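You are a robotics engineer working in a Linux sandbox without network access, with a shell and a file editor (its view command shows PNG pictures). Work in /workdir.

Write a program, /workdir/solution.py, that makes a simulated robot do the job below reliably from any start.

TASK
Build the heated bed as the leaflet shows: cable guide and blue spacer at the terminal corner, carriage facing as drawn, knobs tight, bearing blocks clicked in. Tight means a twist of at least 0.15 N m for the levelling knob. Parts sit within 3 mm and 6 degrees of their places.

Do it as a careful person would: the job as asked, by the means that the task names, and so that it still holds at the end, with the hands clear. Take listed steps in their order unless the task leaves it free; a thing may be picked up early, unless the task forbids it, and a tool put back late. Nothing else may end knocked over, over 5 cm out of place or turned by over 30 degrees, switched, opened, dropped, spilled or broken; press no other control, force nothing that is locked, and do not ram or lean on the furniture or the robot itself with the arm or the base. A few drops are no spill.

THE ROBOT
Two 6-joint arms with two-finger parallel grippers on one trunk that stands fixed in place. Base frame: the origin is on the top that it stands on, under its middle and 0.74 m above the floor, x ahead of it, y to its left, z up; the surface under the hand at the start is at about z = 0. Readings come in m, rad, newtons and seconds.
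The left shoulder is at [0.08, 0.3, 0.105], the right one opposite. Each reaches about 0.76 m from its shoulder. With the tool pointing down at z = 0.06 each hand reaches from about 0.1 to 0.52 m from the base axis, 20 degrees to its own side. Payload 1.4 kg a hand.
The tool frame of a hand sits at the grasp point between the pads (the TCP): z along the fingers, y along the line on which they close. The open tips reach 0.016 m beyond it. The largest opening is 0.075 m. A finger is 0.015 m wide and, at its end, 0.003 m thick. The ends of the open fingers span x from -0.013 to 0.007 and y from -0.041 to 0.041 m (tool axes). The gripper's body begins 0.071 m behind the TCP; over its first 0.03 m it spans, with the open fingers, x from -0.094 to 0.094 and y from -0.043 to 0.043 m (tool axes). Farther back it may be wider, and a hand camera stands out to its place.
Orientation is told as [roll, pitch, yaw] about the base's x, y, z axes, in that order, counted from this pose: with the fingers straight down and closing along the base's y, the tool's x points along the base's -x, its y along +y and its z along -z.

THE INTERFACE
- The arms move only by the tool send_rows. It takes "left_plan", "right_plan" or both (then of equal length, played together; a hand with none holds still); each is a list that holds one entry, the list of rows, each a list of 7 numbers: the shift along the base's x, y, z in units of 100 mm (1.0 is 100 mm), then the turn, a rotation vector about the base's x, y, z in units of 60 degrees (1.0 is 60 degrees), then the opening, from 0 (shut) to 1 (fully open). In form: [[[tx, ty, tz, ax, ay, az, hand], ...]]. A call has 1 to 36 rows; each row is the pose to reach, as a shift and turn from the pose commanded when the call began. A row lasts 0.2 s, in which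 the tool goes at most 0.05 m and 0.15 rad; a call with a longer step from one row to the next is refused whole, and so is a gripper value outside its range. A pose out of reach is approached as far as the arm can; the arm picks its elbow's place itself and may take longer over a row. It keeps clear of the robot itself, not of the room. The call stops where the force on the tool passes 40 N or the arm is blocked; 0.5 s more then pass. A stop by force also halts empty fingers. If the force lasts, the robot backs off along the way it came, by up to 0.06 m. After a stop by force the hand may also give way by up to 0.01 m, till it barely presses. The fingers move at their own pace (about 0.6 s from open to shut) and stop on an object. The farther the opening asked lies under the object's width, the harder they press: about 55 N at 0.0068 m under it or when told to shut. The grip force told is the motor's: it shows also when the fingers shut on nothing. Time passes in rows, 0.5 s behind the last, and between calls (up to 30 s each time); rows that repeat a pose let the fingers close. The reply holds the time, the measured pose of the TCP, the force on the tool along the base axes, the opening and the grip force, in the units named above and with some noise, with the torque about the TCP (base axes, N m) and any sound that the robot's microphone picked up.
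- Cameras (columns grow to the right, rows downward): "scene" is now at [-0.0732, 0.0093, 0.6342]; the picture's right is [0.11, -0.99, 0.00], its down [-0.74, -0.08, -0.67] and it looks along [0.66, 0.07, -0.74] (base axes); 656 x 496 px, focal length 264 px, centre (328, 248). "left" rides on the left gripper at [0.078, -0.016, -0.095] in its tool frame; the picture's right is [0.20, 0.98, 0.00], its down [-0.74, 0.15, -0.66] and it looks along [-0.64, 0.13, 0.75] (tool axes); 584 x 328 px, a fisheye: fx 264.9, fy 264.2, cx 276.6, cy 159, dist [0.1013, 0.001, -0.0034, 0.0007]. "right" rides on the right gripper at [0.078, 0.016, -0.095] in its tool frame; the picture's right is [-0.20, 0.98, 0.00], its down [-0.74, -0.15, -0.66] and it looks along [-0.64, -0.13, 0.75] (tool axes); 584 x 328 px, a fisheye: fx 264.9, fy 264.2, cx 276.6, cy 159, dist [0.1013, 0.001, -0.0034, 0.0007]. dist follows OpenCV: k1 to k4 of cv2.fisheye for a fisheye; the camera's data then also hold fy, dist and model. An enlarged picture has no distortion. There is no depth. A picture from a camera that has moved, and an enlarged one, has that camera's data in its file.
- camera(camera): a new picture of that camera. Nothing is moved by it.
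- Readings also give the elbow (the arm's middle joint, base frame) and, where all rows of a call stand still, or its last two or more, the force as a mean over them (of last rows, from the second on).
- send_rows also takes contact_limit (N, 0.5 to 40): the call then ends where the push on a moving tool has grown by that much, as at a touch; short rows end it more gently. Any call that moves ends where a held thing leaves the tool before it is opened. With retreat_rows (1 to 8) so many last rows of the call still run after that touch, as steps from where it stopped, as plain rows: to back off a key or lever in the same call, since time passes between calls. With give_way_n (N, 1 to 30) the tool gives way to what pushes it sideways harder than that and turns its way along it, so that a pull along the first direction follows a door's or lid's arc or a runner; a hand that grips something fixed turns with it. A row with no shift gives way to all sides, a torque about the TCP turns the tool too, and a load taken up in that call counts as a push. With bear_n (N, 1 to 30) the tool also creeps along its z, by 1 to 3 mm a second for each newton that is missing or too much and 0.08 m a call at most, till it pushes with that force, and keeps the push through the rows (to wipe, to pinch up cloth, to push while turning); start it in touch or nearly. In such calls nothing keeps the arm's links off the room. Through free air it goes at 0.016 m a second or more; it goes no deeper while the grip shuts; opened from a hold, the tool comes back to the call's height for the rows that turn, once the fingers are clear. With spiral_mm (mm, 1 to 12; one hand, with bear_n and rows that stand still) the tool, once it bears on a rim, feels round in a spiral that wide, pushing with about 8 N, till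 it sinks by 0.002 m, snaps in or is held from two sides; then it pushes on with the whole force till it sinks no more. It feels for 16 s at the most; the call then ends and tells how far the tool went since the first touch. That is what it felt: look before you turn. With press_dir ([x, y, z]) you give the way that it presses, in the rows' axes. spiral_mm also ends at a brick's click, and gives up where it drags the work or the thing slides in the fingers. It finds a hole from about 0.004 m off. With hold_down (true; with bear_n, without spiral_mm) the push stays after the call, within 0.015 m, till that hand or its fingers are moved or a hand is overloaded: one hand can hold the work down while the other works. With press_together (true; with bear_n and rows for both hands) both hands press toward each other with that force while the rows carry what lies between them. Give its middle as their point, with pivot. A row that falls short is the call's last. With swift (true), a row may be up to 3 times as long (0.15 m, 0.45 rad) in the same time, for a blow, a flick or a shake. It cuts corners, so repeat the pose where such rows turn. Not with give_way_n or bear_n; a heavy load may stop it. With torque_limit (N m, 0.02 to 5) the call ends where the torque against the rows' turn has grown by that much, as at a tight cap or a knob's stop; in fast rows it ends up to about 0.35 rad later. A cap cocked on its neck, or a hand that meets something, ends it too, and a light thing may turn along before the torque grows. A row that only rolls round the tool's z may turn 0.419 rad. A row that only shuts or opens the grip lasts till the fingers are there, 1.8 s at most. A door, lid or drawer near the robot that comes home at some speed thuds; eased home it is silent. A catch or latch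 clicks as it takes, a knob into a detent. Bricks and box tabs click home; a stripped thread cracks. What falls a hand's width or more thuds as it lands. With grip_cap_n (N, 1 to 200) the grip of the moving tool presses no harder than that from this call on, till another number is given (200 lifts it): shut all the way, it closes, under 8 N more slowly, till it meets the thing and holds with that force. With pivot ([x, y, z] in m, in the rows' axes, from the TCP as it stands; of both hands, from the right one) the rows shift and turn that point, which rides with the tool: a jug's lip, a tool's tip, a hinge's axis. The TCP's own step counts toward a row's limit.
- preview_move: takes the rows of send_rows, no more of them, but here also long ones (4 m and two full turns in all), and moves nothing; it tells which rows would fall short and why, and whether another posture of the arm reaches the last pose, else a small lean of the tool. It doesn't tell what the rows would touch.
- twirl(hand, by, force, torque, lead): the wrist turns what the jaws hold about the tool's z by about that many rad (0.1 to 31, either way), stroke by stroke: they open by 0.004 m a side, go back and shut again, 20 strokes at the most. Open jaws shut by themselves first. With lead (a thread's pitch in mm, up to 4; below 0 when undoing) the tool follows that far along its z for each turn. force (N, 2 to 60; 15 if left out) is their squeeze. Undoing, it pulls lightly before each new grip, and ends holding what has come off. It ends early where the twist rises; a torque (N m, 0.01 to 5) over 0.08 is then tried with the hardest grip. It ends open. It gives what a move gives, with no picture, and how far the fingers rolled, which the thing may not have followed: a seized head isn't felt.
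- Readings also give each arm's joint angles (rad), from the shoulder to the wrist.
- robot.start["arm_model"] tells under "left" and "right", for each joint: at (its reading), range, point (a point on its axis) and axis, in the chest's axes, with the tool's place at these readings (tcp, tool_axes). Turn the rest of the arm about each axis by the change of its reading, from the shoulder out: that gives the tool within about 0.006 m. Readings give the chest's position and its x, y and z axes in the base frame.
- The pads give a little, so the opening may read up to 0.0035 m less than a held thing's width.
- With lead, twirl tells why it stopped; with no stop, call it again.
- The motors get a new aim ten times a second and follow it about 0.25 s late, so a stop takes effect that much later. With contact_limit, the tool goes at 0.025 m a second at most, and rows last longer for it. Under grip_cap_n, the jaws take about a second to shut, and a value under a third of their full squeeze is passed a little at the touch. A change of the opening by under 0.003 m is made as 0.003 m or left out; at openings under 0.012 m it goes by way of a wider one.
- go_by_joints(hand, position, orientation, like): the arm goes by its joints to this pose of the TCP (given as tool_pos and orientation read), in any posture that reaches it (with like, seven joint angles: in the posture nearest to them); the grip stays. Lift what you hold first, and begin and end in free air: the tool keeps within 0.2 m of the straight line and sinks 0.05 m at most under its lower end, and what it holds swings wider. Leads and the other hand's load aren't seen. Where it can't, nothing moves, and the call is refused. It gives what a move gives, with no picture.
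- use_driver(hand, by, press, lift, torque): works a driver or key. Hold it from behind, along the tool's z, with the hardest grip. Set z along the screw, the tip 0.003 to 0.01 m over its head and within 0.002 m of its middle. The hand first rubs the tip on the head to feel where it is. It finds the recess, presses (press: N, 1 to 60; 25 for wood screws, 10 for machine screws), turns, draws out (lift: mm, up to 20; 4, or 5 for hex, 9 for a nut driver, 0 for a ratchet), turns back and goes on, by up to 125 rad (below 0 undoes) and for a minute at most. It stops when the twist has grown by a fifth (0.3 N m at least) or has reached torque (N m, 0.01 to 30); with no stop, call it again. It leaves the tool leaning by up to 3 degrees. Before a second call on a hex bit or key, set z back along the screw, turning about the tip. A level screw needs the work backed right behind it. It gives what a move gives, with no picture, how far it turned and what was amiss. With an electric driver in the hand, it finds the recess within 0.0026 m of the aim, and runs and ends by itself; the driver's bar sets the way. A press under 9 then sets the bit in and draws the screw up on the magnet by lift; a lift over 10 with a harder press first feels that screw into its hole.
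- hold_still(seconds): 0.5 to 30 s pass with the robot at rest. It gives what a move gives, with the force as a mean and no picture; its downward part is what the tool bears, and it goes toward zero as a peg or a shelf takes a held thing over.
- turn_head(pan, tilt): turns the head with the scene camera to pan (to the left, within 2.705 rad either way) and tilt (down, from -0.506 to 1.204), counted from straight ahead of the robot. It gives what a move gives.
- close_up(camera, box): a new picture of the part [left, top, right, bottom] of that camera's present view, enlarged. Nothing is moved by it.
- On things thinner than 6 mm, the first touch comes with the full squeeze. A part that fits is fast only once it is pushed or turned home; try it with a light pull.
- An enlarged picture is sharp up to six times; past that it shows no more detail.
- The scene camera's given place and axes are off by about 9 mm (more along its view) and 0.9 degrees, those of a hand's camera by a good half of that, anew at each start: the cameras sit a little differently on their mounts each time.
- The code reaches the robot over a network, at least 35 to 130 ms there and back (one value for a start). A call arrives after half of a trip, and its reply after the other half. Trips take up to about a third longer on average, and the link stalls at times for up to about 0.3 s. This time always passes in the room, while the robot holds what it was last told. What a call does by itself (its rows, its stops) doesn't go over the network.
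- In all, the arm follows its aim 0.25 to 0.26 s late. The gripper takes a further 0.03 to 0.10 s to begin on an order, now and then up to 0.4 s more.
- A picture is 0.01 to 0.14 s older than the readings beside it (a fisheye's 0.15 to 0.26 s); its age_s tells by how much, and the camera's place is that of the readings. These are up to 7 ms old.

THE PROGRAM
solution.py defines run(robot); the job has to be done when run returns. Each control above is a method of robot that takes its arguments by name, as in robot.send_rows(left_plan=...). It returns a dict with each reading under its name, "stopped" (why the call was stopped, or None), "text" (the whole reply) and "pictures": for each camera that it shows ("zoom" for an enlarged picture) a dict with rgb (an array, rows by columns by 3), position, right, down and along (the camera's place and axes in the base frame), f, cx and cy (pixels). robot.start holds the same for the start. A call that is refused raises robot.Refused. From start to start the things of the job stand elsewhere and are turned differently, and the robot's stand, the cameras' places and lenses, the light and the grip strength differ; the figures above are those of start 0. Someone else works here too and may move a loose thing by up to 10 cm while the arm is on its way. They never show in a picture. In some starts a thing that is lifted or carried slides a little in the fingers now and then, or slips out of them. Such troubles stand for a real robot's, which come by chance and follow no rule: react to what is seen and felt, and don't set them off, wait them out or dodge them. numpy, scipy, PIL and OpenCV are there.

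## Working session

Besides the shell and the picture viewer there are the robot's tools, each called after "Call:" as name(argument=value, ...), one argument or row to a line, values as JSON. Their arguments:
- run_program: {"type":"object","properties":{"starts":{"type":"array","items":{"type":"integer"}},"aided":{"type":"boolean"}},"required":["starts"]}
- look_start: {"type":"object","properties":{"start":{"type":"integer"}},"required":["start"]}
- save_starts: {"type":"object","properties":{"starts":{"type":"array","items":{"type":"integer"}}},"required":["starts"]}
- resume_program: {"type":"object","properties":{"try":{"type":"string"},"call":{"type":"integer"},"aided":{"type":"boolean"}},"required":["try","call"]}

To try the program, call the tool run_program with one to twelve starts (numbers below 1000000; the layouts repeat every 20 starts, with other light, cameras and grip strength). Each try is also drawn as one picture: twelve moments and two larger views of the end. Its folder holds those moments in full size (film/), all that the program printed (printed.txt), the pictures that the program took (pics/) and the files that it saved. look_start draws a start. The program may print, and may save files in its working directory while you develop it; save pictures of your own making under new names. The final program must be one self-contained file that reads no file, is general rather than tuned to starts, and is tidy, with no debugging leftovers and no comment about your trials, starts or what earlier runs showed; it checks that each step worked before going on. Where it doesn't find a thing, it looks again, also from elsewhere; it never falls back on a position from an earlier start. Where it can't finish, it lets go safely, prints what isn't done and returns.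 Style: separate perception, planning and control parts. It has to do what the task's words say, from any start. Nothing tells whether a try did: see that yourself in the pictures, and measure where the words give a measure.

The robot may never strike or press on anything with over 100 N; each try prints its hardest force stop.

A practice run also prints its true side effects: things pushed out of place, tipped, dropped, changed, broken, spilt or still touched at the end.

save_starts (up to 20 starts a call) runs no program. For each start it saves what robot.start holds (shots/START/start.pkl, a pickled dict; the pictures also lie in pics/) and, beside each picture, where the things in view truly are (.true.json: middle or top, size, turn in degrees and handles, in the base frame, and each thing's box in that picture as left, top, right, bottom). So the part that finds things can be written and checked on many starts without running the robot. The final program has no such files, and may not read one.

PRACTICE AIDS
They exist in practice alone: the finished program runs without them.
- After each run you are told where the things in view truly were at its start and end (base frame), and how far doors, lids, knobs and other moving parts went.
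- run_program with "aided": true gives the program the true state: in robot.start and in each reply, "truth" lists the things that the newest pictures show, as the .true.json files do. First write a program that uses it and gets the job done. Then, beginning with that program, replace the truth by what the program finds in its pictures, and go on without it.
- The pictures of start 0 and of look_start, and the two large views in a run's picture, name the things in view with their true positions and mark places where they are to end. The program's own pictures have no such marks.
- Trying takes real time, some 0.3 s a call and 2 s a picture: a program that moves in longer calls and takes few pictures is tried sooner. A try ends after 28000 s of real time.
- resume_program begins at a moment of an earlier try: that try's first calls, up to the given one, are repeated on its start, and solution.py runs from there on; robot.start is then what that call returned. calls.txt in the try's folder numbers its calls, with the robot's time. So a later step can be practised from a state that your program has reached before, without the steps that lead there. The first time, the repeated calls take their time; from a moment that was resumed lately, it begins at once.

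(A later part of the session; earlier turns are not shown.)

View /workdir/pics/m.png

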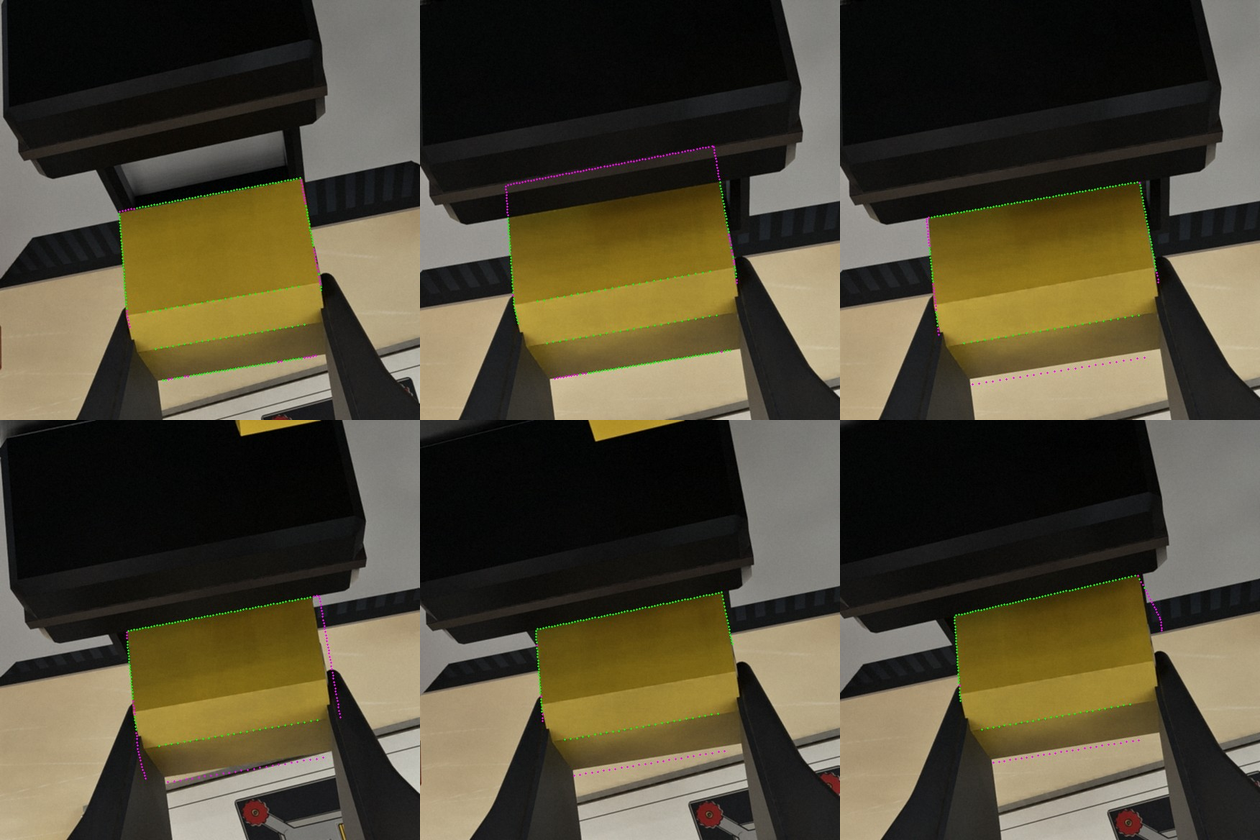

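```bash
cd /workdir; wc -l src/*.py; cat src/70_job.py
```

```text
   235 src/00_head.py
   228 src/10_models.py
   164 src/20_fit.py
   156 src/30_find.py
   109 src/35_bench.py
   113 src/40_arm.py
   344 src/50_plan.py
   257 src/60_hand.py
   624 src/70_job.py
  2230 total


# ----------------------------------------------------------------------------
# Job
# ----------------------------------------------------------------------------

Load = namedtuple("Load", "part in_tool width leg")
# Views of the bed for calibrating: swing and reach beside the bed's middle, height, yaw and tilt of the tool.
CALIBRATION_VIEWS = ((0, -0.04, 0.13, 0, 15), (0.2, -0.08, 0.08, -60, 5), (0.05, -0.05, 0.075, -95, 0),
                     (0, -0.15, 0.09, -20, -8), (0, 0.02, 0.08, 15, 28), (-0.2, -0.08, 0.08, 65, 5),
                     (0.1, -0.1, 0.1, 30, 10), (-0.1, -0.02, 0.09, -30, 20))
HEAD_VIEWS = ((0, 1.0), (-0.6, 1.0), (0.6, 1.0), (0, 0.8))
# Views of the bench from a hand: swing toward the other arm, reach and tilt of the tool.
SEARCH_VIEWS = ((10, 0.4, 25), (-30, 0.21, 0), (10, 0.21, 0), (50, 0.21, 0), (-70, 0.21, 0), (45, 0.4, 25))
WIDE_REACH = (30, 20, 12, 7, 4, 3)
KNOB_TRAVEL, THREAD_PITCH = 4.5 * MM, 0.8 * MM
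SEATING_TWIST, FIRM_TWIST, CLICK_PUSH = 0.2, 0.3, 34
SAFE_HEIGHT = 60 * MM
ATTEMPTS = 12
# Where a part is tried over its place, in mm along and across the hand's heading.
ENTRY_PROBES = ((0, 0), (0, 0), (-1, 0), (1, 0), (0, -1), (0, 1), (-2, 0), (2, 0))


def leeway(shift, height, lean, turn):
    """Standard deviations of a guessed pose, given in mm and degrees."""
    return np.array([shift * MM, shift * MM, height * MM, lean * DEG, lean * DEG, turn * DEG])


def around(point, radius):
    return point + radius * np.vstack([np.eye(3), -np.eye(3)])


def surroundings(shape, place, margin):
    """Points that frame a close-up of a part."""
    return around(apply(place, shape.centre), min(shape.radius + margin, 0.06))


def seat_fault(slot, seat, place):
    """What is wrong with a part seen at a place, or None if it sits in its seat."""
    if place is None:
        return "is not seen in its place"
    error = motion_vector(invert(seat) @ place)
    if np.linalg.norm(error[:2]) > 4 * MM:
        return "sits beside its place"
    if error[2] > (KNOB_TRAVEL if slot.shape is KNOB else 0) + 3.5 * MM:
        return "sits too high"
    if slot.shape is GUIDE and abs(error[5]) > 3 * DEG:
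        return "is turned askew"
    if slot.shape is BLOCK and not slot.pressed_home:
        return "has not clicked in"
    return None


class Workplace:
    """The robot at its bench: looks at things and moves the hands through free air."""

    def __init__(self, robot):
        self.robot, self.head, self.bench = robot, Head(robot), Bench()
        self.hands = [Hand(robot, "right"), Hand(robot, "left")]
        self.planner = Planner(self.bench, [hand.arm for hand in self.hands], self.permits)

    def hand_of(self, arm):
        return next(hand for hand in self.hands if hand.arm is arm)

    def permits(self, arm, postures):
        hand = self.hand_of(arm)
        self.clear_way(hand)
        return hand.permits(postures)

    # Moving

    def body(self, hand):
        if hand.load:
            return loaded_body(hand.arm, hand.width, hand.load.part.shape, hand.load.in_tool)
        return hand_body(hand.arm, round(max(hand.opening, hand.width), 3))

    def clear_way(self, hand=None):
        """Parks all hands but the one given."""
        for other in self.hands:
            if other is not hand and not other.parked:
                self.travel(other, self.posture(other, np.sign(other.arm.foot[1]) * 70 * DEG, 0.22, 0.15))
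                other.parked = True

    def travel(self, hand, joints, **options):
        """Takes the hand to a posture on a way that clears what is known to be on the bench."""
        path = [joints]
        if self.bench.bed is not None:
            path = self.planner.route(hand.arm, hand.joints, joints, self.body(hand), hand.load and hand.load.part)
        hand.parked = False
        hand.move(path, **options)

    def posture(self, hand, swing, reach, height, yaw=0.0, tilt=10 * DEG):
        """The joint angles for a tool pose given about the arm's own axis, drawn in till it is in reach and free."""
        tools = [tool_pose(hand.arm.foot + [r * np.cos(swing), r * np.sin(swing), height], swing + yaw, tilt)
                 for r in np.arange(max(reach, 0.19), 0.165, -0.01)]
        joints, room = hand.arm.solve(tools)
        free = room > JOINT_MARGIN
        if self.bench.bed is not None:
            obstacles = self.planner.room()
            free &= [self.body(hand).clearance(tool, obstacles) > 15 * MM for tool in tools]
        if not free.any():
            raise Trouble(f"a pose is out of the {hand.side} arm's reach")
        return joints[np.argmax(free)]

    def hover(self, hand, tool, height):
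        """Comes down to a pose over the tool's, as high as asked or as the arm can."""
        self.clear_way(hand)
        heights = np.arange(height + 15 * MM, 0, -5 * MM)
        joints, room = hand.arm.solve([raised(tool, h) for h in heights])
        if room.max() <= 0.02:
            raise Trouble(f"a pose is out of the {hand.side} arm's reach")
        top = np.argmax(room > min(0.04, room.max() - 0.01))
        self.travel(hand, joints[top])
        hand.go(raised(tool, min(height, heights[top] - 8 * MM)), hold=1)

    # Seeing

    def fit(self, hand, shape, guess, pictures, leeway, reaches, blockers=()):
        """A shape's pose on the bench, fitted to pictures of the hand's camera."""
        to_camera = invert(hand.camera)
        blockers = hand.own_solids() + placed(blockers, to_camera)
        leeway = leeway * [1, 1, 1, 1, 1, 1 if shape.period else 0.001]
        fit = fit_pose(pictures, to_camera @ guess, shape.outline, blockers, leeway, reaches)
        log("  fit", shape.name, [shot(shape.name, p, (fit.pose, shape.outline, blockers)) for p in pictures], pstr(guess), "->", pstr(hand.camera @ fit.pose), fit.support, fit.count, np.sqrt(np.diag(fit.spread))[:3] / MM)  #dbg
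        keepfit(_N[0], hand, shape, to_camera @ guess, pictures, blockers, leeway, reaches)  #dbg
        return fit._replace(pose=hand.camera @ fit.pose)

    def best_fit(self, hand, shape, guesses, *arguments):
        return max((self.fit(hand, shape, guess, *arguments) for guess in guesses), key=lambda fit: fit.support)

    def load_solids(self, hand):
        return placed(hand.load.part.shape.solids, hand.tool @ hand.load.in_tool) if hand.load else []

    def see_bed(self, hand, wide, close):
        """The bed's pose as this hand sees it now."""
        def blockers(bed):
            return self.load_solids(hand) + self.bench.mounted_solids(bed)

        bed = self.bench.bed
        fit = self.fit(hand, BED, bed, [wide], leeway(8, 3, 1, 3), (24, 14, 8, 5, 3, 3), blockers(bed))
        bed = fit.pose
        if fit.support < 0.7 or fit.count < 40:
            own = hand.own_solids() + placed(self.load_solids(hand), invert(hand.camera))
            found = find_flat(BED, wide, hand.camera, own, leeway(8, 3, 1, 4), yaw_of(self.bench.bed))
            if found and found.support > fit.support:
                bed = hand.camera @ found.pose
            elif fit.support < 0.55 or fit.count < 40:
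                raise Trouble("the heated bed is not where it was")
        bed = self.fit(hand, BED, bed, [wide, close], leeway(2, 2, 0.5, 1), (5, 3, 2), blockers(bed)).pose
        self.bench.bed = levelled(bed)
        return bed

    def see_carriage(self, hand, wide):
        """The pose of the loose carriage in a hand's picture, or None."""
        fit = find_flat(CARRIAGE, wide, hand.camera, hand.own_solids(), leeway(8, 3, 1, 4))
        return fit and hand.camera @ fit.pose

    def see_parts(self, hand, wide):
        """Notes the small loose parts that a hand's picture shows, and returns them."""
        blockers = hand.own_solids() + placed(self.load_solids(hand), invert(hand.camera))
        shown = self.bench.update(wide, hand.camera, blockers)
        log("  parts", shot("parts", wide), [(p.shape.name[:2], pstr(p.pose)) for p in shown])  #dbg
        return shown

    def find_bed(self):
        """Finds the bed with the scene camera; the first sight of it also sets that camera right."""
        self.clear_way()
        known = self.bench.bed
        for pan, tilt in HEAD_VIEWS:
            self.head.turn(pan, tilt)
            wide = self.head.wide()
            camera = self.head.camera(wide)
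            rough = find_flat(BED, wide, camera, [], leeway(10, 15, 1.2, 4), None if known is None else yaw_of(known))
            if rough:
                close = self.head.zoom(wide, wide.pixels(rough.pose[:3, 3]), 2.6 * wide.size[1] / wide.f)
                riders = self.bench.mounted_solids(rough.pose)
                fit = fit_pose([close], rough.pose, BED.outline, riders, leeway(5, 10, 1, 1), (8, 5, 3, 2))
                log("bed", shot("scene", close, (fit.pose, BED.outline, riders)), pstr(camera @ fit.pose), fit.support)  #dbg
                self.bench.bed = levelled(camera @ fit.pose)
                if known is None:
                    self.head.error = invert(wide.read_pose) @ self.bench.bed @ invert(fit.pose)
                return wide
        raise Trouble("the heated bed is not to be seen")

    def survey(self, wide):
        """Notes the leaflet and the loose parts that the scene camera shows."""
        camera = self.head.camera(wide)
        bed = placed(BED.rough[:1], invert(camera) @ self.bench.bed)
        surfaces = surface_map(wide, camera, bed)
        if self.bench.leaflet is None:
            self.bench.leaflet = find_leaflet(surfaces)
        if self.bench.missing(CARRIAGE):
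            place, share = match_plan(surfaces, carriage_plan, 0.19, np.arange(0, 90, 5) * DEG)
            if share > 0.45:
                self.bench.loose.append(Part(CARRIAGE, place))
        pixels = np.argwhere(np.max([shape.colour(wide.rgb) for shape in SMALL_SHAPES], axis=0) > 0.3)
        if not self.bench.mounted:
            pixels = pixels[wide.cover(bed)[tuple(pixels.T)] == 0]
        pixels = pixels[self.bench.in_sight(camera[:3, 3], wide.ground_point(camera, pixels[:, ::-1], 0.01)), ::-1]
        for _ in range(8):
            if len(pixels) < 4:
                break
            first = pixels[np.argmin(pixels.sum(1))]
            group = pixels[(abs(pixels - first) < wide.size / 4.5).all(1)]
            middle = (group.min(0) + group.max(0)) / 2
            close = self.head.zoom(wide, middle, 2.8)
            shown = self.bench.update(close, camera, [])  #dbg
            log("  tile", shot("tile", close), [(p.shape.name[:2], pstr(p.pose)) for p in shown])  #dbg
            #fin self.bench.update(close, camera, [])
            pixels = pixels[(abs(pixels - middle) > wide.size / 6.5).any(1)]

    def search(self):
        """Looks over the bench from one place after another, till all parts are found."""
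        for pan, tilt in HEAD_VIEWS[:3]:
            if self.bench.complete():
                return
            self.clear_way()
            self.head.turn(pan, tilt)
            self.survey(self.head.wide())
        for hand, (swing, reach, tilt) in product(self.hands, SEARCH_VIEWS):
            if self.bench.complete():
                return
            self.clear_way(hand)
            swing *= -np.sign(hand.arm.foot[1]) * DEG
            self.travel(hand, self.posture(hand, swing, reach, 0.15, 0, tilt * DEG), hold=2)
            wide = hand.picture()
            self.see_parts(hand, wide)
            place = self.see_carriage(hand, wide) if self.bench.missing(CARRIAGE) else None
            if place is not None:
                self.bench.loose.append(Part(CARRIAGE, levelled(place)))

    def calibrate(self, hand):
        """Learns how the arm and its camera differ from their readings, from views of the bed."""
        self.clear_way(hand)
        bed, views = self.bench.bed, []
        away = bed[:3, 3] - hand.arm.foot
        swing, reach = np.arctan2(away[1], away[0]), min(np.linalg.norm(away), 0.46)
        for aside, farther, height, yaw, tilt in CALIBRATION_VIEWS:
            try:
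                view = self.posture(hand, swing + aside, reach + farther, height, yaw * DEG, tilt * DEG)
                self.travel(hand, view, hold=2)
            except Trouble:
                continue
            fit = self.fit(hand, BED, bed, [hand.picture()], leeway(20, 20, 3.5, 3.5), (50, 35, 20, 10, 6, 4, 3, 2))
            if fit.support > 0.75 and fit.count > 100:
                views.append((hand.joints, bed @ invert(fit.pose) @ hand.camera))
                misfits = hand.arm.calibrate(views)
                log("  misfits", misfits, hand.arm.errors[:6] / DEG, hand.arm.errors[6:9] / MM, hand.arm.errors[12:15] / MM)  #dbg
                if (misfits < 4).sum() >= 6:
                    return
        if len(views) < 4:
            raise Trouble(f"the {hand.side} hand's camera does not make out the bed")

    def prepare(self):
        """Finds the things and calibrates both arms."""
        self.survey(self.find_bed())
        log("leaflet", self.bench.leaflet is not None and pstr(self.bench.leaflet), self.bench.complete())  #dbg
        for hand in reversed(self.hands):
            self.calibrate(hand)


class Job(Workplace):
    """The steps of the leaflet.  stance is the one being tried, which is blamed if there is trouble."""

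    def __init__(self, robot):
        super().__init__(robot)
        self.stance, self.upset = None, False

    # Taking

    def examine(self, hand, part):
        """Measures a part that lies before the hand's camera; returns by how much it seems higher than it is."""
        shape, wide = part.shape, hand.picture()
        if shape is CARRIAGE:
            place = self.see_carriage(hand, wide)
        else:
            self.see_parts(hand, wide)
            place = part.pose if part in self.bench.loose else None
        if place is not None:
            turns = {BLOCK: range(0, 180, 30), GUIDE: (0, -20, 20, 180), KNOB: (0, 10, 20)}.get(shape, [0])
            guesses = [place @ pose(shape.centre) @ pose(yaw=turn * DEG) @ pose(-shape.centre) for turn in turns]
            close = hand.picture(surroundings(shape, place, 6 * MM))
            pictures, reaches = ([wide, close], (5, 3, 3)) if shape is CARRIAGE else ([close], WIDE_REACH)
            fit = self.best_fit(hand, shape, guesses, pictures, leeway(4, 2, 0.3, 12), reaches)
            if fit.support > 0.6:
                part.pose = levelled(fit.pose, part.pose[2, 3])
                return fit.pose[2, 3] - part.pose[2, 3]
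        self.bench.loose = [other for other in self.bench.loose if other is not part]
        raise Trouble(f"the {shape.name} is not seen where it was")

    def approach(self, slot):
        """Brings a hand over a part for the slot; returns the hand and the leg as that hand sees it."""
        parts = self.bench.parts(slot.shape)
< truncated lines 305-350 >
... np.repeat([MM, DEG], 3))  #dbg
        hand.load = hand.load._replace(in_tool=invert(hand.tool) @ fit.pose)

    def let_go(self, hand, height):
        hand.relax()
        hand.grip(grip_width(hand.load.part.shape, hand.load.leg.take.hold) + LEAVING_GAP)
        hand.load = None
        hand.rise(height)

    def put_down(self, hand, stance):
        """Stands the held part on the table."""
        part, self.stance = hand.load.part, stance
        self.hover(hand, stance.place @ invert(hand.load.in_tool), 12 * MM)
        with suppress(Trouble):
            self.see_load(hand)
        hand.lower(raised(stance.place @ invert(hand.load.in_tool), -3 * MM), 3 * MM, 4.0)
        part.pose = levelled(hand.tool @ hand.load.in_tool)
        self.bench.loose.append(part)
        self.let_go(hand, part.shape.height + 5 * MM)

    # Mounting

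    def sight(self, hand, slot, twin):
        """Measures the held part and the bed; returns the tool's pose for the part seated as its twin."""
        held = apply(hand.tool @ hand.load.in_tool, slot.shape.hull.corners)
        seat = apply(self.bench.bed, slot.seat[:3, 3])
        wide = hand.picture()
        if slot.shape is CARRIAGE:
            close = hand.picture(around(seat + 0.02 * UP, 0.06))
            self.see_load(hand, [wide, close])
        else:
            close = hand.picture(np.vstack([held, around(seat, 0.025)]))
            self.see_load(hand, [close])
        return self.see_bed(hand, wide, close) @ twin @ invert(hand.load.in_tool)

    def is_threaded(self, hand, slot, seat):
        """Whether the held part has gone onto its stud, rather than slid or tipped in the fingers on top of it."""
        if not GRIPS[slot.shape].yields:
            return True
        self.see_load(hand)
        error = motion_vector(invert(seat) @ hand.tool @ hand.load.in_tool)
        log("  threaded", (error - np.r_[0, 0, slot.entry, 0, 0, 0]) / np.repeat([MM, DEG], 3))  #dbg
        return error[2] < slot.entry - 1.6 * MM and np.linalg.norm(error[3:5]) < 7 * DEG

    def engage(self, hand, slot, twin):
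        """Lowers the held part till it has entered its slot; returns the tool's pose for the part seated."""
        goal = self.bench.bed @ twin @ invert(hand.load.in_tool)
        for _ in range(2):
            self.hover(hand, goal, slot.entry + ENTRY_GAP)
            goal = self.sight(hand, slot, twin)
            if ground_gap(goal, hand.tool) < 15 * MM:
                break
        for aside in ENTRY_PROBES:
            hand.go(raised(goal, slot.entry + 4 * MM), hold=1)
            goal = self.sight(hand, slot, twin)
            seat = goal @ hand.load.in_tool
            points = apply(hand.load.in_tool, STUDS if slot.shape is CARRIAGE else np.zeros(3))
            aim = pose(apply(pose(yaw=tool_yaw(goal)), np.r_[aside, 0] * MM)) @ goal
            hand.centre(raised(aim, slot.entry + 2.5 * MM), 0.45 * MM, 6, points, 1.5 * MM)
            log("  centred", ((apply(aim, points) - apply(hand.tool, points)) / MM).ravel())  #dbg
            sunk = hand.lower(raised(aim, slot.entry - (2.6 if slot.shape is BLOCK else 3.2) * MM), 2 * MM)
            if sunk and self.is_threaded(hand, slot, seat):
                return goal
            log("  STALL", ((apply(aim, points) - apply(hand.tool, points)) / MM).ravel())  #dbg
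            hand.rise(ENTRY_GAP)
        raise Trouble(f"the {slot.name} does not go on")

    def push_home(self, hand, slot, twin, goal):
        """Takes a part that has entered its slot down to its seat and lets go."""
        if slot.shape is BLOCK:
            slot.pressed_home = hand.press(goal, CLICK_PUSH)
            log("  pressed", slot.pressed_home, difference(goal, hand.tool) / np.repeat([MM, DEG], 3))  #dbg
            if not slot.pressed_home and hand.tool[2, 3] - self.sight(hand, slot, twin)[2, 3] > slot.entry - MM:
                raise Trouble(f"the {slot.name} does not go into its pocket")
        else:
            seat = goal @ hand.load.in_tool
            hand.lower(raised(goal, KNOB_TRAVEL if slot.shape is KNOB else -MM), 6 * MM, play=MM)
            log("  down", difference(goal, hand.tool) / np.repeat([MM, DEG], 3))  #dbg
            if hand.tool[2, 3] - goal[2, 3] > 4 * MM and not self.is_threaded(hand, slot, seat):
                raise Trouble(f"the {slot.name} jams on its stud")
        self.bench.mounted.add(slot)
        self.let_go(hand, slot.entry + 10 * MM)

    def see_seat(self, hand, slot):
        """The poses of a slot's seat and of its part as the hand sees them; the latter is None if it isn't there."""
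        shape, wide = slot.shape, hand.picture()
        close = hand.picture(surroundings(shape, self.bench.bed @ slot.seat, 15 * MM))
        bed = self.see_bed(hand, wide, close)
        seat, pictures = bed @ slot.seat, [wide, close] if shape is CARRIAGE else [close]
        blockers = placed(BED.studs + BED.raised[1:], bed) + self.bench.mounted_solids(bed, slot)
        likely = [pose(KNOB_TRAVEL / 2 * UP, turn * DEG) for turn in (0, 10, 20)] if shape is KNOB else [np.eye(4)]
        fit = self.best_fit(hand, shape, seat @ likely, pictures, leeway(1, 2, 1, 8), WIDE_REACH[1:], blockers)
        if fit.support < 0.6:
            turns = {GUIDE: (0, -25, 25), KNOB: (0, 15)}.get(shape, [0])
            others = [pose(share * slot.entry * UP, turn * DEG) for share in (0.1, 0.55, 1) for turn in turns]
            other = self.best_fit(hand, shape, seat @ others, pictures, leeway(3, 4, 3, 12), WIDE_REACH, blockers)
            fit = other if other.support > fit.support + 0.1 else fit
        log("  seat", slot.name, motion_vector(invert(seat) @ fit.pose) / np.repeat([MM, DEG], 3), fit.support)  #dbg
        return seat, fit.pose if fit.support > 0.45 else None

    def check_seat(self, hand, slot):
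        fault = seat_fault(slot, *self.see_seat(hand, slot))
        if fault:
            raise Trouble(f"the {slot.name} {fault}")

    def mend(self, slot):
        """Looks again at a slot that should be filled and sets its part right; returns False if it is empty."""
        self.stance = stance = self.planner.visit(slot)
        hand, twin = self.hand_of(stance.hold.arm), invert(self.bench.bed) @ stance.place
        hand.opening = grip_width(slot.shape, stance.hold) + LEAVING_GAP + 2 * MM
        self.hover(hand, stance.tool, slot.entry + 1.5 * ENTRY_GAP)
        seat, place = self.see_seat(hand, slot)
        if place is None or not seat_fault(slot, seat, place):
            return place is not None
        turn = invert(slot.seat) @ twin
        self.grasp(hand, Leg(Part(slot.shape, place), stance._replace(place=place @ turn), stance, slot))
        goal, height = seat @ turn @ invert(hand.load.in_tool), place[2, 3] - seat[2, 3]
        if height < slot.entry - 2 * MM and ground_gap(place, seat) < 4 * MM:
            hand.centre(goal, 0.6 * MM, 5, apply(hand.load.in_tool, slot.shape.hull.corners))
        else:
            self.bench.mounted.remove(slot)
            hand.rise(slot.entry + ENTRY_GAP - height)
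            goal = self.engage(hand, slot, twin)
        self.push_home(hand, slot, twin, goal)
        self.check_seat(hand, slot)
        return True

    def fill(self, slot):
        """Fetches a part and mounts it, by way of other spots on the table if need be."""
        if slot in self.bench.mounted:
            if self.mend(slot):
                return
            self.bench.mounted.remove(slot)
        for _ in range(4):
            self.search()
            if not self.bench.parts(slot.shape):
                raise Trouble(f"no {slot.shape.name} is to be seen")
            hand, leg = self.approach(slot)
            self.grasp(hand, leg)
            self.bench.loose.remove(leg.part)
            hand.rise(18 * MM)
            checkpoint(self, "held " + slot.name)  #dbg
            if leg.slot:
                self.stance, twin = leg.leave, invert(self.bench.bed) @ leg.leave.place
                self.push_home(hand, slot, twin, self.engage(hand, slot, twin))
                return self.check_seat(hand, slot)
            self.put_down(hand, leg.leave)
        raise Trouble(f"no hand gets the {slot.name} to its place")

    # Screwing

    def see_knob(self, hand, place):
        """The middle of the underside of a knob that sits on its stud near this place."""
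        guesses = [pose(place, turn * DEG) for turn in (0, 10, 20)]
        close = hand.picture(surroundings(KNOB, guesses[0], 11 * MM))
        fit = self.best_fit(hand, KNOB, guesses, [close], leeway(3, 2, 0.5, 12), WIDE_REACH)
        if fit.support < 0.5:
            raise Trouble("the knob is not seen on its stud")
        return fit.pose[:3, 3]

    def stroke(self, hand, tools, drift):
        """Grips a knob and turns it through the tool poses, ending shifted by drift; returns whether it got tight."""
        hand.grip(0, grip_cap_n=200)
        tools = tools.copy()
        tools[:, :3, 3] += np.linspace(hand.tool[:3, 3] - tools[0, :3, 3], drift, len(tools))
        postures, twists = hand.arm.postures(tools), []
        if hand.follow(postures[2::2], pace=2, swift=True, torque_limit=SEATING_TWIST):
            for posture in postures[np.argmin(abs(postures[:, 5] - hand.joints[5])) + 1:]:
                hand.send(hand.line(hand.aim, posture + hand.sag, 1.0))
                twists.append(hand.twist)
                if hand.twist > 2 * FIRM_TWIST or len(twists) > 2 and min(twists[-3:]) > FIRM_TWIST:
                    hand.relax()
                    return True
        return False

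    def tighten(self, slot):
        """Screws a knob down, stroke by stroke, till it is tight on the carriage."""
        place = apply(self.bench.bed, slot.seat[:3, 3]) + KNOB_TRAVEL / 2 * UP
        sweep = self.planner.sweep(slot, place)
        hand = self.hand_of(sweep.hold.arm)
        log("sweep", hand.side, len(sweep.tools), sweep.hold.tilt / DEG, sweep.merit)  #dbg
        self.stance = Stance(sweep.merit, sweep.hold, pose(place), pose(place) @ sweep.tools[0])
        hand.opening = SWEEP_OPENING
        self.hover(hand, self.stance.tool, 20 * MM)
        place = home = self.see_knob(hand, place)
        hand.centre(pose(place) @ sweep.tools[0], 2 * MM, 3)
        advance = THREAD_PITCH * len(sweep.tools) * SWEEP_STEP / (2 * np.pi)
        for _ in range(int(2.5 * KNOB_TRAVEL / advance)):
            tools = pose(place) @ sweep.tools
            hand.centre(tools[0], 2 * MM, 6, slack=2 * MM)
            log("stroke", _, place / MM, difference(tools[0], hand.tool) / np.repeat([MM, DEG], 3), truth_knob())  #dbg
            tight = self.stroke(hand, tools, np.r_[(home - place)[:2], -advance])
            hand.grip(SWEEP_OPENING)
            if tight:
                hand.rise(25 * MM)
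                seat, knob = self.see_seat(hand, slot)
                if knob is None or knob[2, 3] - seat[2, 3] > 0.55 * KNOB_TRAVEL:
                    raise Trouble(f"the {slot.name} has stuck before it is down")
                return
            back = hand.arm.postures(tools[::3])
            reached = np.argmin(abs(back[:, 5] - hand.joints[5]))
            hand.move(back[max(reached - 1, 0)::-1], hold=1, pace=3, swift=True)
            place = self.see_knob(hand, place)
        raise Trouble(f"the {slot.name} does not get tight")

    # The whole

    def install(self, slot):
        self.fill(slot)
        if slot.shape is KNOB:
            self.tighten(slot)

    def recover(self):
        """Empties the hands, lifts them and looks at what lies before them."""
        for hand in [hand for hand in self.hands if not hand.parked]:
            hand.relax()
            slot = hand.load and hand.load.leg.slot
            if slot in self.bench.mounted or not hand.holds():
                if slot:
                    self.bench.mounted.add(slot)
                hand.grip(max(hand.width + LEAVING_GAP, hand.opening))
                hand.load = None
            if hand.tips[2] < SAFE_HEIGHT:
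                hand.rise(SAFE_HEIGHT - hand.tips[2])
            if hand.load:
                self.put_down(hand, self.planner.spot_for(hand.load.part, hand.load.leg.take))
            if self.bench.bed is not None:
                self.see_parts(hand, hand.picture())

    def persist(self, action, *arguments, attempts=ATTEMPTS):
        """Tries an action several times, with a recovery after each trouble; returns whether it worked."""
        for attempt in range(attempts):
            try:
                self.stance = None
                if self.upset:
                    self.recover()
                    self.upset = False
                if attempt % 4 == 3:
                    self.survey(self.find_bed())
                action(*arguments)
                return True
            except (Trouble, self.robot.Refused, ValueError) as trouble:
                print(f"trouble: {trouble}")
                log("TROUBLE", action.__name__, trouble, "" if isinstance(trouble, Trouble) else traceback.format_exc())  #dbg
                checkpoint(self, "trouble %d" % _N[1])  #dbg
                self.upset = True
                self.planner.failed += [self.stance] * bool(self.stance)
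        return False

    def build(self):
        """Goes through the leaflet's steps; returns the names of the parts that are not built in."""
        steps = self.bench.steps
        undone = [slot for step in steps for slot in step]
        if getattr(self, "resumed", 0): undone = [slot for slot in undone if slot.name not in _DONE]  #dbg
        if getattr(self, "resumed", 0) or self.persist(self.prepare, attempts=3):  #dbg
        #fin if self.persist(self.prepare, attempts=3):
            checkpoint(self, "prepared")  #dbg
            for step in steps:
                for slot in sorted(step, key=lambda slot: -(self.bench.bed @ slot.seat)[1, 3]):
                    if slot not in undone: continue  #dbg
                    if not self.persist(self.install, slot):
                        return [slot.name for slot in undone]
                    undone.remove(slot)
                    _DONE.append(slot.name)  #dbg
                    checkpoint(self, slot.name)  #dbg
                if step[0].shape is SHORT_SPACER:
                    # The fingers have just worked beside the guide, which turns freely on its stud.
                    self.persist(self.mend, steps[0][0], attempts=3)
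        return [slot.name for slot in undone]

    def leave(self):
        """Parks both hands; what one can't put away is set down right below it."""
        if self.persist(self.clear_way, attempts=3):
            return
        for hand in self.hands:
            with suppress(Trouble):
                if hand.load:
                    hand.lower(raised(hand.tool, -hand.tips[2]), 5 * MM)
                    self.let_go(hand, SAFE_HEIGHT)


def run(robot):
    job = Job(robot)
    undone = job.build()
    job.leave()
    print("not done: " + ", ".join(undone) if undone else "the heated bed is built")
```

```bash
cd /workdir; cat src/60_hand.py; cat src/35_bench.py
```

```text
# ----------------------------------------------------------------------------
# Control
# ----------------------------------------------------------------------------

FULL_OPENING = 75 * MM
ROW_SHIFT, ROW_TURN, MOST_ROWS = 40 * MM, 0.142, 36
TOUCH = 5.5
WIDE_VIEW = [70, 0, 490, 260]
# Half the backlash of each joint; the weight of the arm holds the second and third to one side.
PLAY = np.array([0.17, 0, 0, 0.08, 0.13, 0.15]) * DEG
# How far each motor trails its command through friction, and how much more for each metre of reach.
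DRAG, DRAG_BY_REACH = np.array([[0.26, 0.27, 0.48, 0.58, 0.55, 0.38], [0, 1.25, 0, 0, 0, 0]]) * DEG


def read_pose(reading, side):
    rotation = Rotation.from_euler("xyz", reading[side + "_orientation"]).as_matrix()
    return pose(reading[side + "_tool_pos"], rotation=rotation @ FINGERS_DOWN)


class Hand:
    """One arm with its gripper and camera, commanded in calibrated coordinates.

    Three sets of angles are kept: the aim that the motors were given, the motors
    as they read, and the joints, which follow the motors with some backlash.
    """

    def __init__(self, robot, side):
        self.robot, self.side = robot, side
        self.lens = {key: value for key, value in robot.start["pictures"][side].items() if key != "rgb"}
        mount = invert(read_pose(robot.start, side)) @ camera_pose(self.lens)
        self.arm = Arm(robot.start["arm_model"][side], np.array(robot.start["chest position"]), mount)
        self.gains = white_balance(robot.start["pictures"][side]["rgb"][:120, 150:420])
        self.opening, self.load, self.parked, self.snaps = FULL_OPENING, None, False, 0
        self.joints, self.sag = self.arm.home, np.zeros(6)
        self.note(robot.start)
        self.aim = self.motors

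    def note(self, reply):
        """Takes in the readings of a reply."""
        self.reply = reply  #dbg
        self.snaps += "snap" in str(reply.get("heard"))
        self.width = reply[self.side + "_gripper_width"]
        self.force = np.array(reply[self.side + "_contact_force"])
        self.twist = reply[self.side + "_ft_torque"][2]
        self.motors = np.array(reply[self.side + "_joint angles"])[JOINTS]
        self.sharpen(read_pose(reply, self.side))

    def sharpen(self, read_tool):
        """Refines the motors' rounded readings by the tool's read pose."""
        tool = self.arm.true_tool(self.motors) @ invert(self.arm.read_tool(self.motors)) @ read_tool
        self.motors = self.arm.solve(tool, self.motors)[0][0]
        self.joints = np.clip(self.joints, self.motors - PLAY, self.motors + PLAY)

    @property
    def tool(self):
        return self.arm.true_tool(self.joints)

    @property
    def camera(self):
        return self.tool @ self.arm.mount

    @property
    def tips(self):
        return apply(self.tool, FINGER_TIP * UP)

    def holds(self):
        """Whether the fingers are still on their load."""
        return bool(self.load) and self.width > 0.5 * self.load.width and self.opening == 0

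    def own_solids(self):
        """The fingers in the camera's frame."""
        return placed(fingers(self.width), invert(self.arm.mount))

    def picture(self, points=None):
        """The wide view, or a close-up of points on the bench, taken while the arm is at rest."""
        view = WIDE_VIEW if points is None else fisheye_box(self.lens, apply(invert(self.camera), points))
        for _ in range(3):
            before = self.tool
            picture = Picture(self.robot.close_up(camera=self.side, box=view)["pictures"]["zoom"], self.gains)
            self.sharpen(picture.read_pose @ invert(self.arm.read_mount))
            if np.linalg.norm(difference(self.tool, before)[:3]) < 0.4 * MM:
                break
        return picture

    def rows(self, aims):
        """The plan for a list of aims; its turns run on past half a turn without a jump."""
        start, rows, last = self.arm.read_tool(self.aim), [], np.zeros(3)
        for tool in self.arm.read_tool(np.array(aims)):
            shift, turn = np.split(difference(tool, start), 2)
            last = min(turn, turn - 2 * np.pi * unit(turn), key=lambda other: np.linalg.norm(other - last))
            rows.append(np.r_[shift / 0.1, last / (60 * DEG), self.opening / FULL_OPENING].tolist())
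        return {self.side + "_plan": [rows]}

    def send(self, aims, **options):
        """Sends one row for each aim; returns why the call was stopped, if it was."""
        try:
            reply = self.robot.send_rows(**self.rows(aims), **options)
        except self.robot.Refused as refusal:
            raise Trouble(f"the {self.side} hand's move was refused: {refusal}") from refusal
        self.note(reply)
        behind = difference(self.arm.read_tool(aims[-1]), self.arm.read_tool(self.motors))
        short = "out of reach" in reply["text"] or np.linalg.norm(behind * np.repeat([1, 0.2], 3)) > 0.12
        stopped = reply["stopped"] or ("the arm fell short" if short else None)
        self.aim = self.motors if stopped else aims[-1]
        trace(self, aims, options)  #dbg
        return stopped

    def permits(self, postures):
        """Whether the robot would let the arm go through these postures."""
        ahead = np.r_[postures[0][0], self.arm.home[1:5], postures[0][5]]
        try:
            text = self.robot.preview_move(**self.rows([*np.linspace(self.aim, ahead, 4)[1:], *postures]))["text"]
        except self.robot.Refused:
            return False
        short = re.search(r"fall short: row ([\d, ]+)", text)
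        log("      preview", pstr(self.arm.true_tool(postures[-1])), text[:150])  #dbg
        return not short or max(map(int, re.findall(r"\d+", short[1]))) <= 3

    def drag(self, joints):
        return DRAG + DRAG_BY_REACH * ground_gap(self.arm.read_tool(joints), pose(self.arm.foot))

    def next_aim(self, aim, joints, target):
        """The aim that takes the joints on to a target.

        It leads each joint by its backlash and friction.  On a short way, where
        that lead is already there, the joint sticks and is pushed harder.
        """
        way, band = target - joints, PLAY + self.drag(target)
        sense, short = np.sign(way) * (abs(way) > 0.03 * DEG), abs(way).max() < 2.5 * DEG
        led = target + self.sag + sense * band * np.where(abs(way) < 0.5 * DEG, 0.8, 1)
        pushed = aim + 0.65 * way
        if short:
            return np.where(sense * (led - pushed) > 0, led, pushed)
        return np.where(sense, led, np.clip(pushed, led - band, led + band))

    def line(self, start, end, pace):
        """The aims, one for each row, on the way from one aim to another."""
        probe = self.arm.read_tool(np.linspace(start, end, 9))
        steps = np.array([difference(b, a) for a, b in zip(probe, probe[1:])])
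        longest = np.maximum(np.linalg.norm(steps[:, :3], axis=1) / ROW_SHIFT,
                             np.linalg.norm(steps[:, 3:], axis=1) / ROW_TURN).max()
        return list(np.linspace(start, end, 2 + int(8 * longest / pace))[1:])

    def follow(self, path, hold=0, pace=1.0, **options):
        """Moves along rows of joint angles; returns why it was stopped, if it was."""
        aims = [self.aim]
        for joints, target in zip([self.joints, *path], path):
            aims += self.line(aims[-1], self.next_aim(aims[-1], joints, target), pace)
        aims += aims[-1:] * hold
        for first in range(1, len(aims), MOST_ROWS):
            stopped = self.send(aims[first:first + MOST_ROWS], **options)
            if stopped:
                return stopped
        self.sag += 0.5 * (abs(target - joints) > 2 * DEG) * (target - self.joints)
        return None

    def move(self, path, **options):
        """Moves along rows of joint angles, where nothing should be met."""
        stopped = self.follow(path, **options)
        if stopped:
            raise Trouble(f"the {self.side} hand was stopped: {stopped}")

    def shift(self, change, **options):
        """Moves the tool by a shift and a turn."""
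        count = 1 + int(np.linalg.norm(change[:3]) / (25 * MM))
        tools = [advanced(self.tool, change * share) for share in np.arange(1, count + 1) / count]
        self.move(self.arm.postures(tools, self.joints), **options)

    def go(self, goal, **options):
        """Moves straight to a pose near by."""
        self.shift(difference(goal, self.tool), **options)

    def rise(self, height):
        """Lifts the fingertips straight up by most of the height; far out, the tool leans outward for it."""
        axis, tips = np.cross(unit((self.tool[:3, 3] - self.arm.foot) * [1, 1, 0]), UP), pose(FINGER_TIP * UP)
        goals = np.array([advanced(self.tool @ tips, np.r_[share * height * UP, lean * DEG * axis]) @ invert(tips)
                          for share in (1, 0.7) for lean in (0, 2, 4, 7, 10, 15, 20, -5, -10)])
        room = self.arm.solve(goals, self.joints)[1]
        goal = goals[np.argmax(room >= min(0.04, room.max()))]
        for _ in range(3):
            if difference(goal, self.tool)[2] > 4 * MM:
                self.go(goal)

    def centre(self, goal, tolerance, calls, points=FINGER_TIP * UP, slack=np.inf):
        """Brings points of the tool over their goals, and to within slack of their height; returns whether they are."""
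        for call in range(calls + 1):
            miss = difference(goal, self.tool)
            aside = np.linalg.norm((apply(goal, points) - apply(self.tool, points))[..., :2], axis=-1).max()
            if abs(miss[2]) < slack or miss[2] < 0 and self.force[2] > TOUCH:
                miss[2] = 0
            if aside < tolerance and not miss[2] or call == calls:
                return aside < tolerance and not miss[2]
            self.shift(miss)

    def lower(self, goal, step, push=TOUCH, play=0.0):
        """Sinks in steps to the goal, keeping over it within play; returns False if it meets something first."""
        for _ in range(40):
            miss = difference(goal, self.tool)
            if miss[2] > -0.7 * MM:
                return True
            if self.force[2] > push:
                break
            aside = miss[:2] - unit(miss[:2]) * min(play, np.linalg.norm(miss[:2]))
            self.shift(np.r_[aside, max(-step, min(miss[2], -1.5 * MM)), miss[3:]])
        return False

    def press(self, goal, push):
        """Presses down harder and harder, keeping the goal's bearing; returns whether something snapped in."""
        before = self.snaps
        for _ in range(25):
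            miss = difference(goal, self.tool)
            aside = miss[:2] - unit(miss[:2]) * min(MM, np.linalg.norm(miss[:2]))
            target = advanced(self.tool, np.r_[aside, -6 * MM, miss[3:]])
            stopped = self.send([self.aim + self.arm.postures(target, self.joints)[0] - self.joints])
            if stopped or self.snaps > before or self.force[2] > push:
                break
        self.relax()
        return self.snaps > before

    def relax(self):
        """Aims the motors at where they are, so that the tool presses on nothing."""
        self.send(self.line(self.aim, self.motors + self.sag, 0.6))

    def grip(self, opening, **options):
        """Sets the fingers' opening and waits for them."""
        self.opening = float(np.clip(opening, 0, FULL_OPENING))
        self.send([self.aim], **options)


class Head:
    """The scene camera; its error on the mount is taken from a sight of the bed."""

    def __init__(self, robot):
        self.robot, self.error, self.gains = robot, np.eye(4), None

    def turn(self, pan, tilt):
        self.robot.turn_head(pan=float(pan), tilt=float(tilt))

    def wide(self):
        data = self.robot.camera(camera="scene")["pictures"]["scene"]
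        if self.gains is None:
            plain = Picture(data, np.ones(3))
            cells = apply(invert(plain.read_pose), bench_grid())
            self.gains = white_balance(plain.colours(plain.pixels(cells))[plain.shows(cells)])
        return Picture(data, self.gains)

    def zoom(self, wide, middle, times):
        """A close-up around a pixel of the wide picture."""
        half = wide.size / times / 2
        middle = np.clip(middle, half, wide.size - half)
        view = [int(value) for value in np.r_[middle - half, middle + half]]
        return Picture(self.robot.close_up(camera="scene", box=view)["pictures"]["zoom"], self.gains)

    def camera(self, picture):
        return picture.read_pose @ self.error


class Part:
    """A loose part and where it was last seen."""

    def __init__(self, shape, place):
        self.shape, self.pose = shape, place


class Slot:
    """The place of a part.  Its seat is in the bed's frame; entry is the height over it at which the part engages."""

    def __init__(self, name, shape, seat, entry):
        self.name, self.shape, self.seat, self.entry = name, shape, seat, entry
        self.pressed_home = False


def make_slots():
    """The leaflet's steps, each a list of slots that may be filled in any order."""
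    def on_stud(name, shape, stud, height):
        return Slot(name, shape, pose(stud + height * UP), STUD_TOP - height)

    deck = BED_TOP + TALL_SPACER.height
    return [[on_stud("cable guide", GUIDE, STUDS[0], BED_TOP)],
            [on_stud("blue spacer", SHORT_SPACER, STUDS[0], deck - SHORT_SPACER.height)],
            [on_stud(f"orange spacer {k}", TALL_SPACER, STUDS[k], BED_TOP) for k in (1, 2, 3)],
            [on_stud("carriage", CARRIAGE, np.zeros(3), deck)],
            [on_stud(f"knob {k + 1}", KNOB, STUDS[k], deck + 3 * MM) for k in range(4)],
            [Slot(f"bearing block {k + 1}", BLOCK, pose(POCKETS[k] + deck * UP), POCKET_DEPTH) for k in range(3)]]


class Bench:
    """What is known of the things on the table; mounted has the slots that hold, or may hold, their part."""

    def __init__(self):
        self.bed = self.leaflet = None
        self.steps, self.loose, self.mounted = make_slots(), [], set()

    def parts(self, shape):
        return [part for part in self.loose if part.shape is shape]

    def missing(self, shape):
        """How many parts of a shape are neither mounted nor known to lie about."""
        empty = sum(slot.shape is shape and slot not in self.mounted for step in self.steps for slot in step)
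        return max(0, empty - len(self.parts(shape)))

    def complete(self):
        return not any(map(self.missing, SMALL_SHAPES + (CARRIAGE,)))

    def mounted_solids(self, bed, without=None):
        return [solid for slot in self.mounted if slot is not without
                for solid in placed(slot.shape.rough, bed @ slot.seat)]

    def solids(self, without=None):
        """The rough solids of everything on the table but one loose part or the part in one slot."""
        solids = placed(BED.rough, self.bed) + self.mounted_solids(self.bed, without)
        if self.leaflet is not None:
            solids.append(LEAFLET.moved(self.leaflet))
        return solids + [solid for part in self.loose if part is not without
                         for solid in placed(part.shape.rough, part.pose)]

    def in_sight(self, eye, points):
        """Whether the eye sees the bench at these points, and not a drawing on the leaflet."""
        if self.leaflet is None:
            return on_bench(points)
        return on_bench(points) & ~LEAFLET.moved(self.leaflet).hides(eye, points, 6 * MM)

    def floors(self):
        """The slabs on which a dropped part may come to rest, the highest first."""
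        slabs = placed(BED.rough[:2], self.bed)
        for place in ([part.pose for part in self.parts(CARRIAGE)]
                      + [self.bed @ slot.seat for slot in self.mounted if slot.shape is CARRIAGE]):
            slabs += placed(CARRIAGE.rough[:3], place)
        return sorted(slabs, key=lambda slab: -slab.centre[2])

    def floor_under(self, shape, eye, sight):
        """The height on which a part rests that is seen along a sight line, or None if no loose one can be there."""
        for slot in self.mounted:
            aside = np.cross(apply(self.bed @ slot.seat, shape.centre) - eye, unit(sight(0.0) - eye))
            if slot.shape is shape and np.linalg.norm(aside) < shape.radius:
                return None
        for slab in self.floors():
            top = slab.corners[:, 2].max()
            if slab.distance(np.r_[sight(top + shape.centre[2])[:2], slab.centre[2]]) < 0:
                return top
        return 0.0 if self.in_sight(eye, sight(shape.centre[2])[None])[0] else None

    def update(self, picture, camera, blockers):
        """Brings the list of small loose parts up to date with a picture; returns the parts that it shows."""
        to_camera = invert(camera)
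        fixed = placed(BED.raised[1:] + self.mounted_solids(np.eye(4)), to_camera @ self.bed)
        blockers = blockers + [solid for solid in fixed if solid.radius < 0.04]
        hidden = picture.cover(blockers) > 0
        shown = []
        for sighting in find_small_parts(picture, camera, blockers, self.floor_under):
            near = [part for part in self.parts(sighting.shape)
                    if part not in shown and ground_gap(part.pose, sighting.pose) < 0.03]
            if not near:
                near = [Part(sighting.shape, sighting.pose)]
                self.loose += near
            shown.append(min(near, key=lambda part: ground_gap(part.pose, sighting.pose)))
            shown[-1].pose = sighting.pose
        for part in [part for part in self.loose if part not in shown and part.shape.colour]:
            hull = part.shape.hull.moved(to_camera @ part.pose)
            area = picture.cover([hull]) > 0
            if picture.shows(hull.corners).all() and area.sum() > 80 and hidden[area].mean() < 0.3:
                if part.shape.colour(picture.rgb[area]).mean() < 0.1:
                    self.loose.remove(part)
        return shown
```

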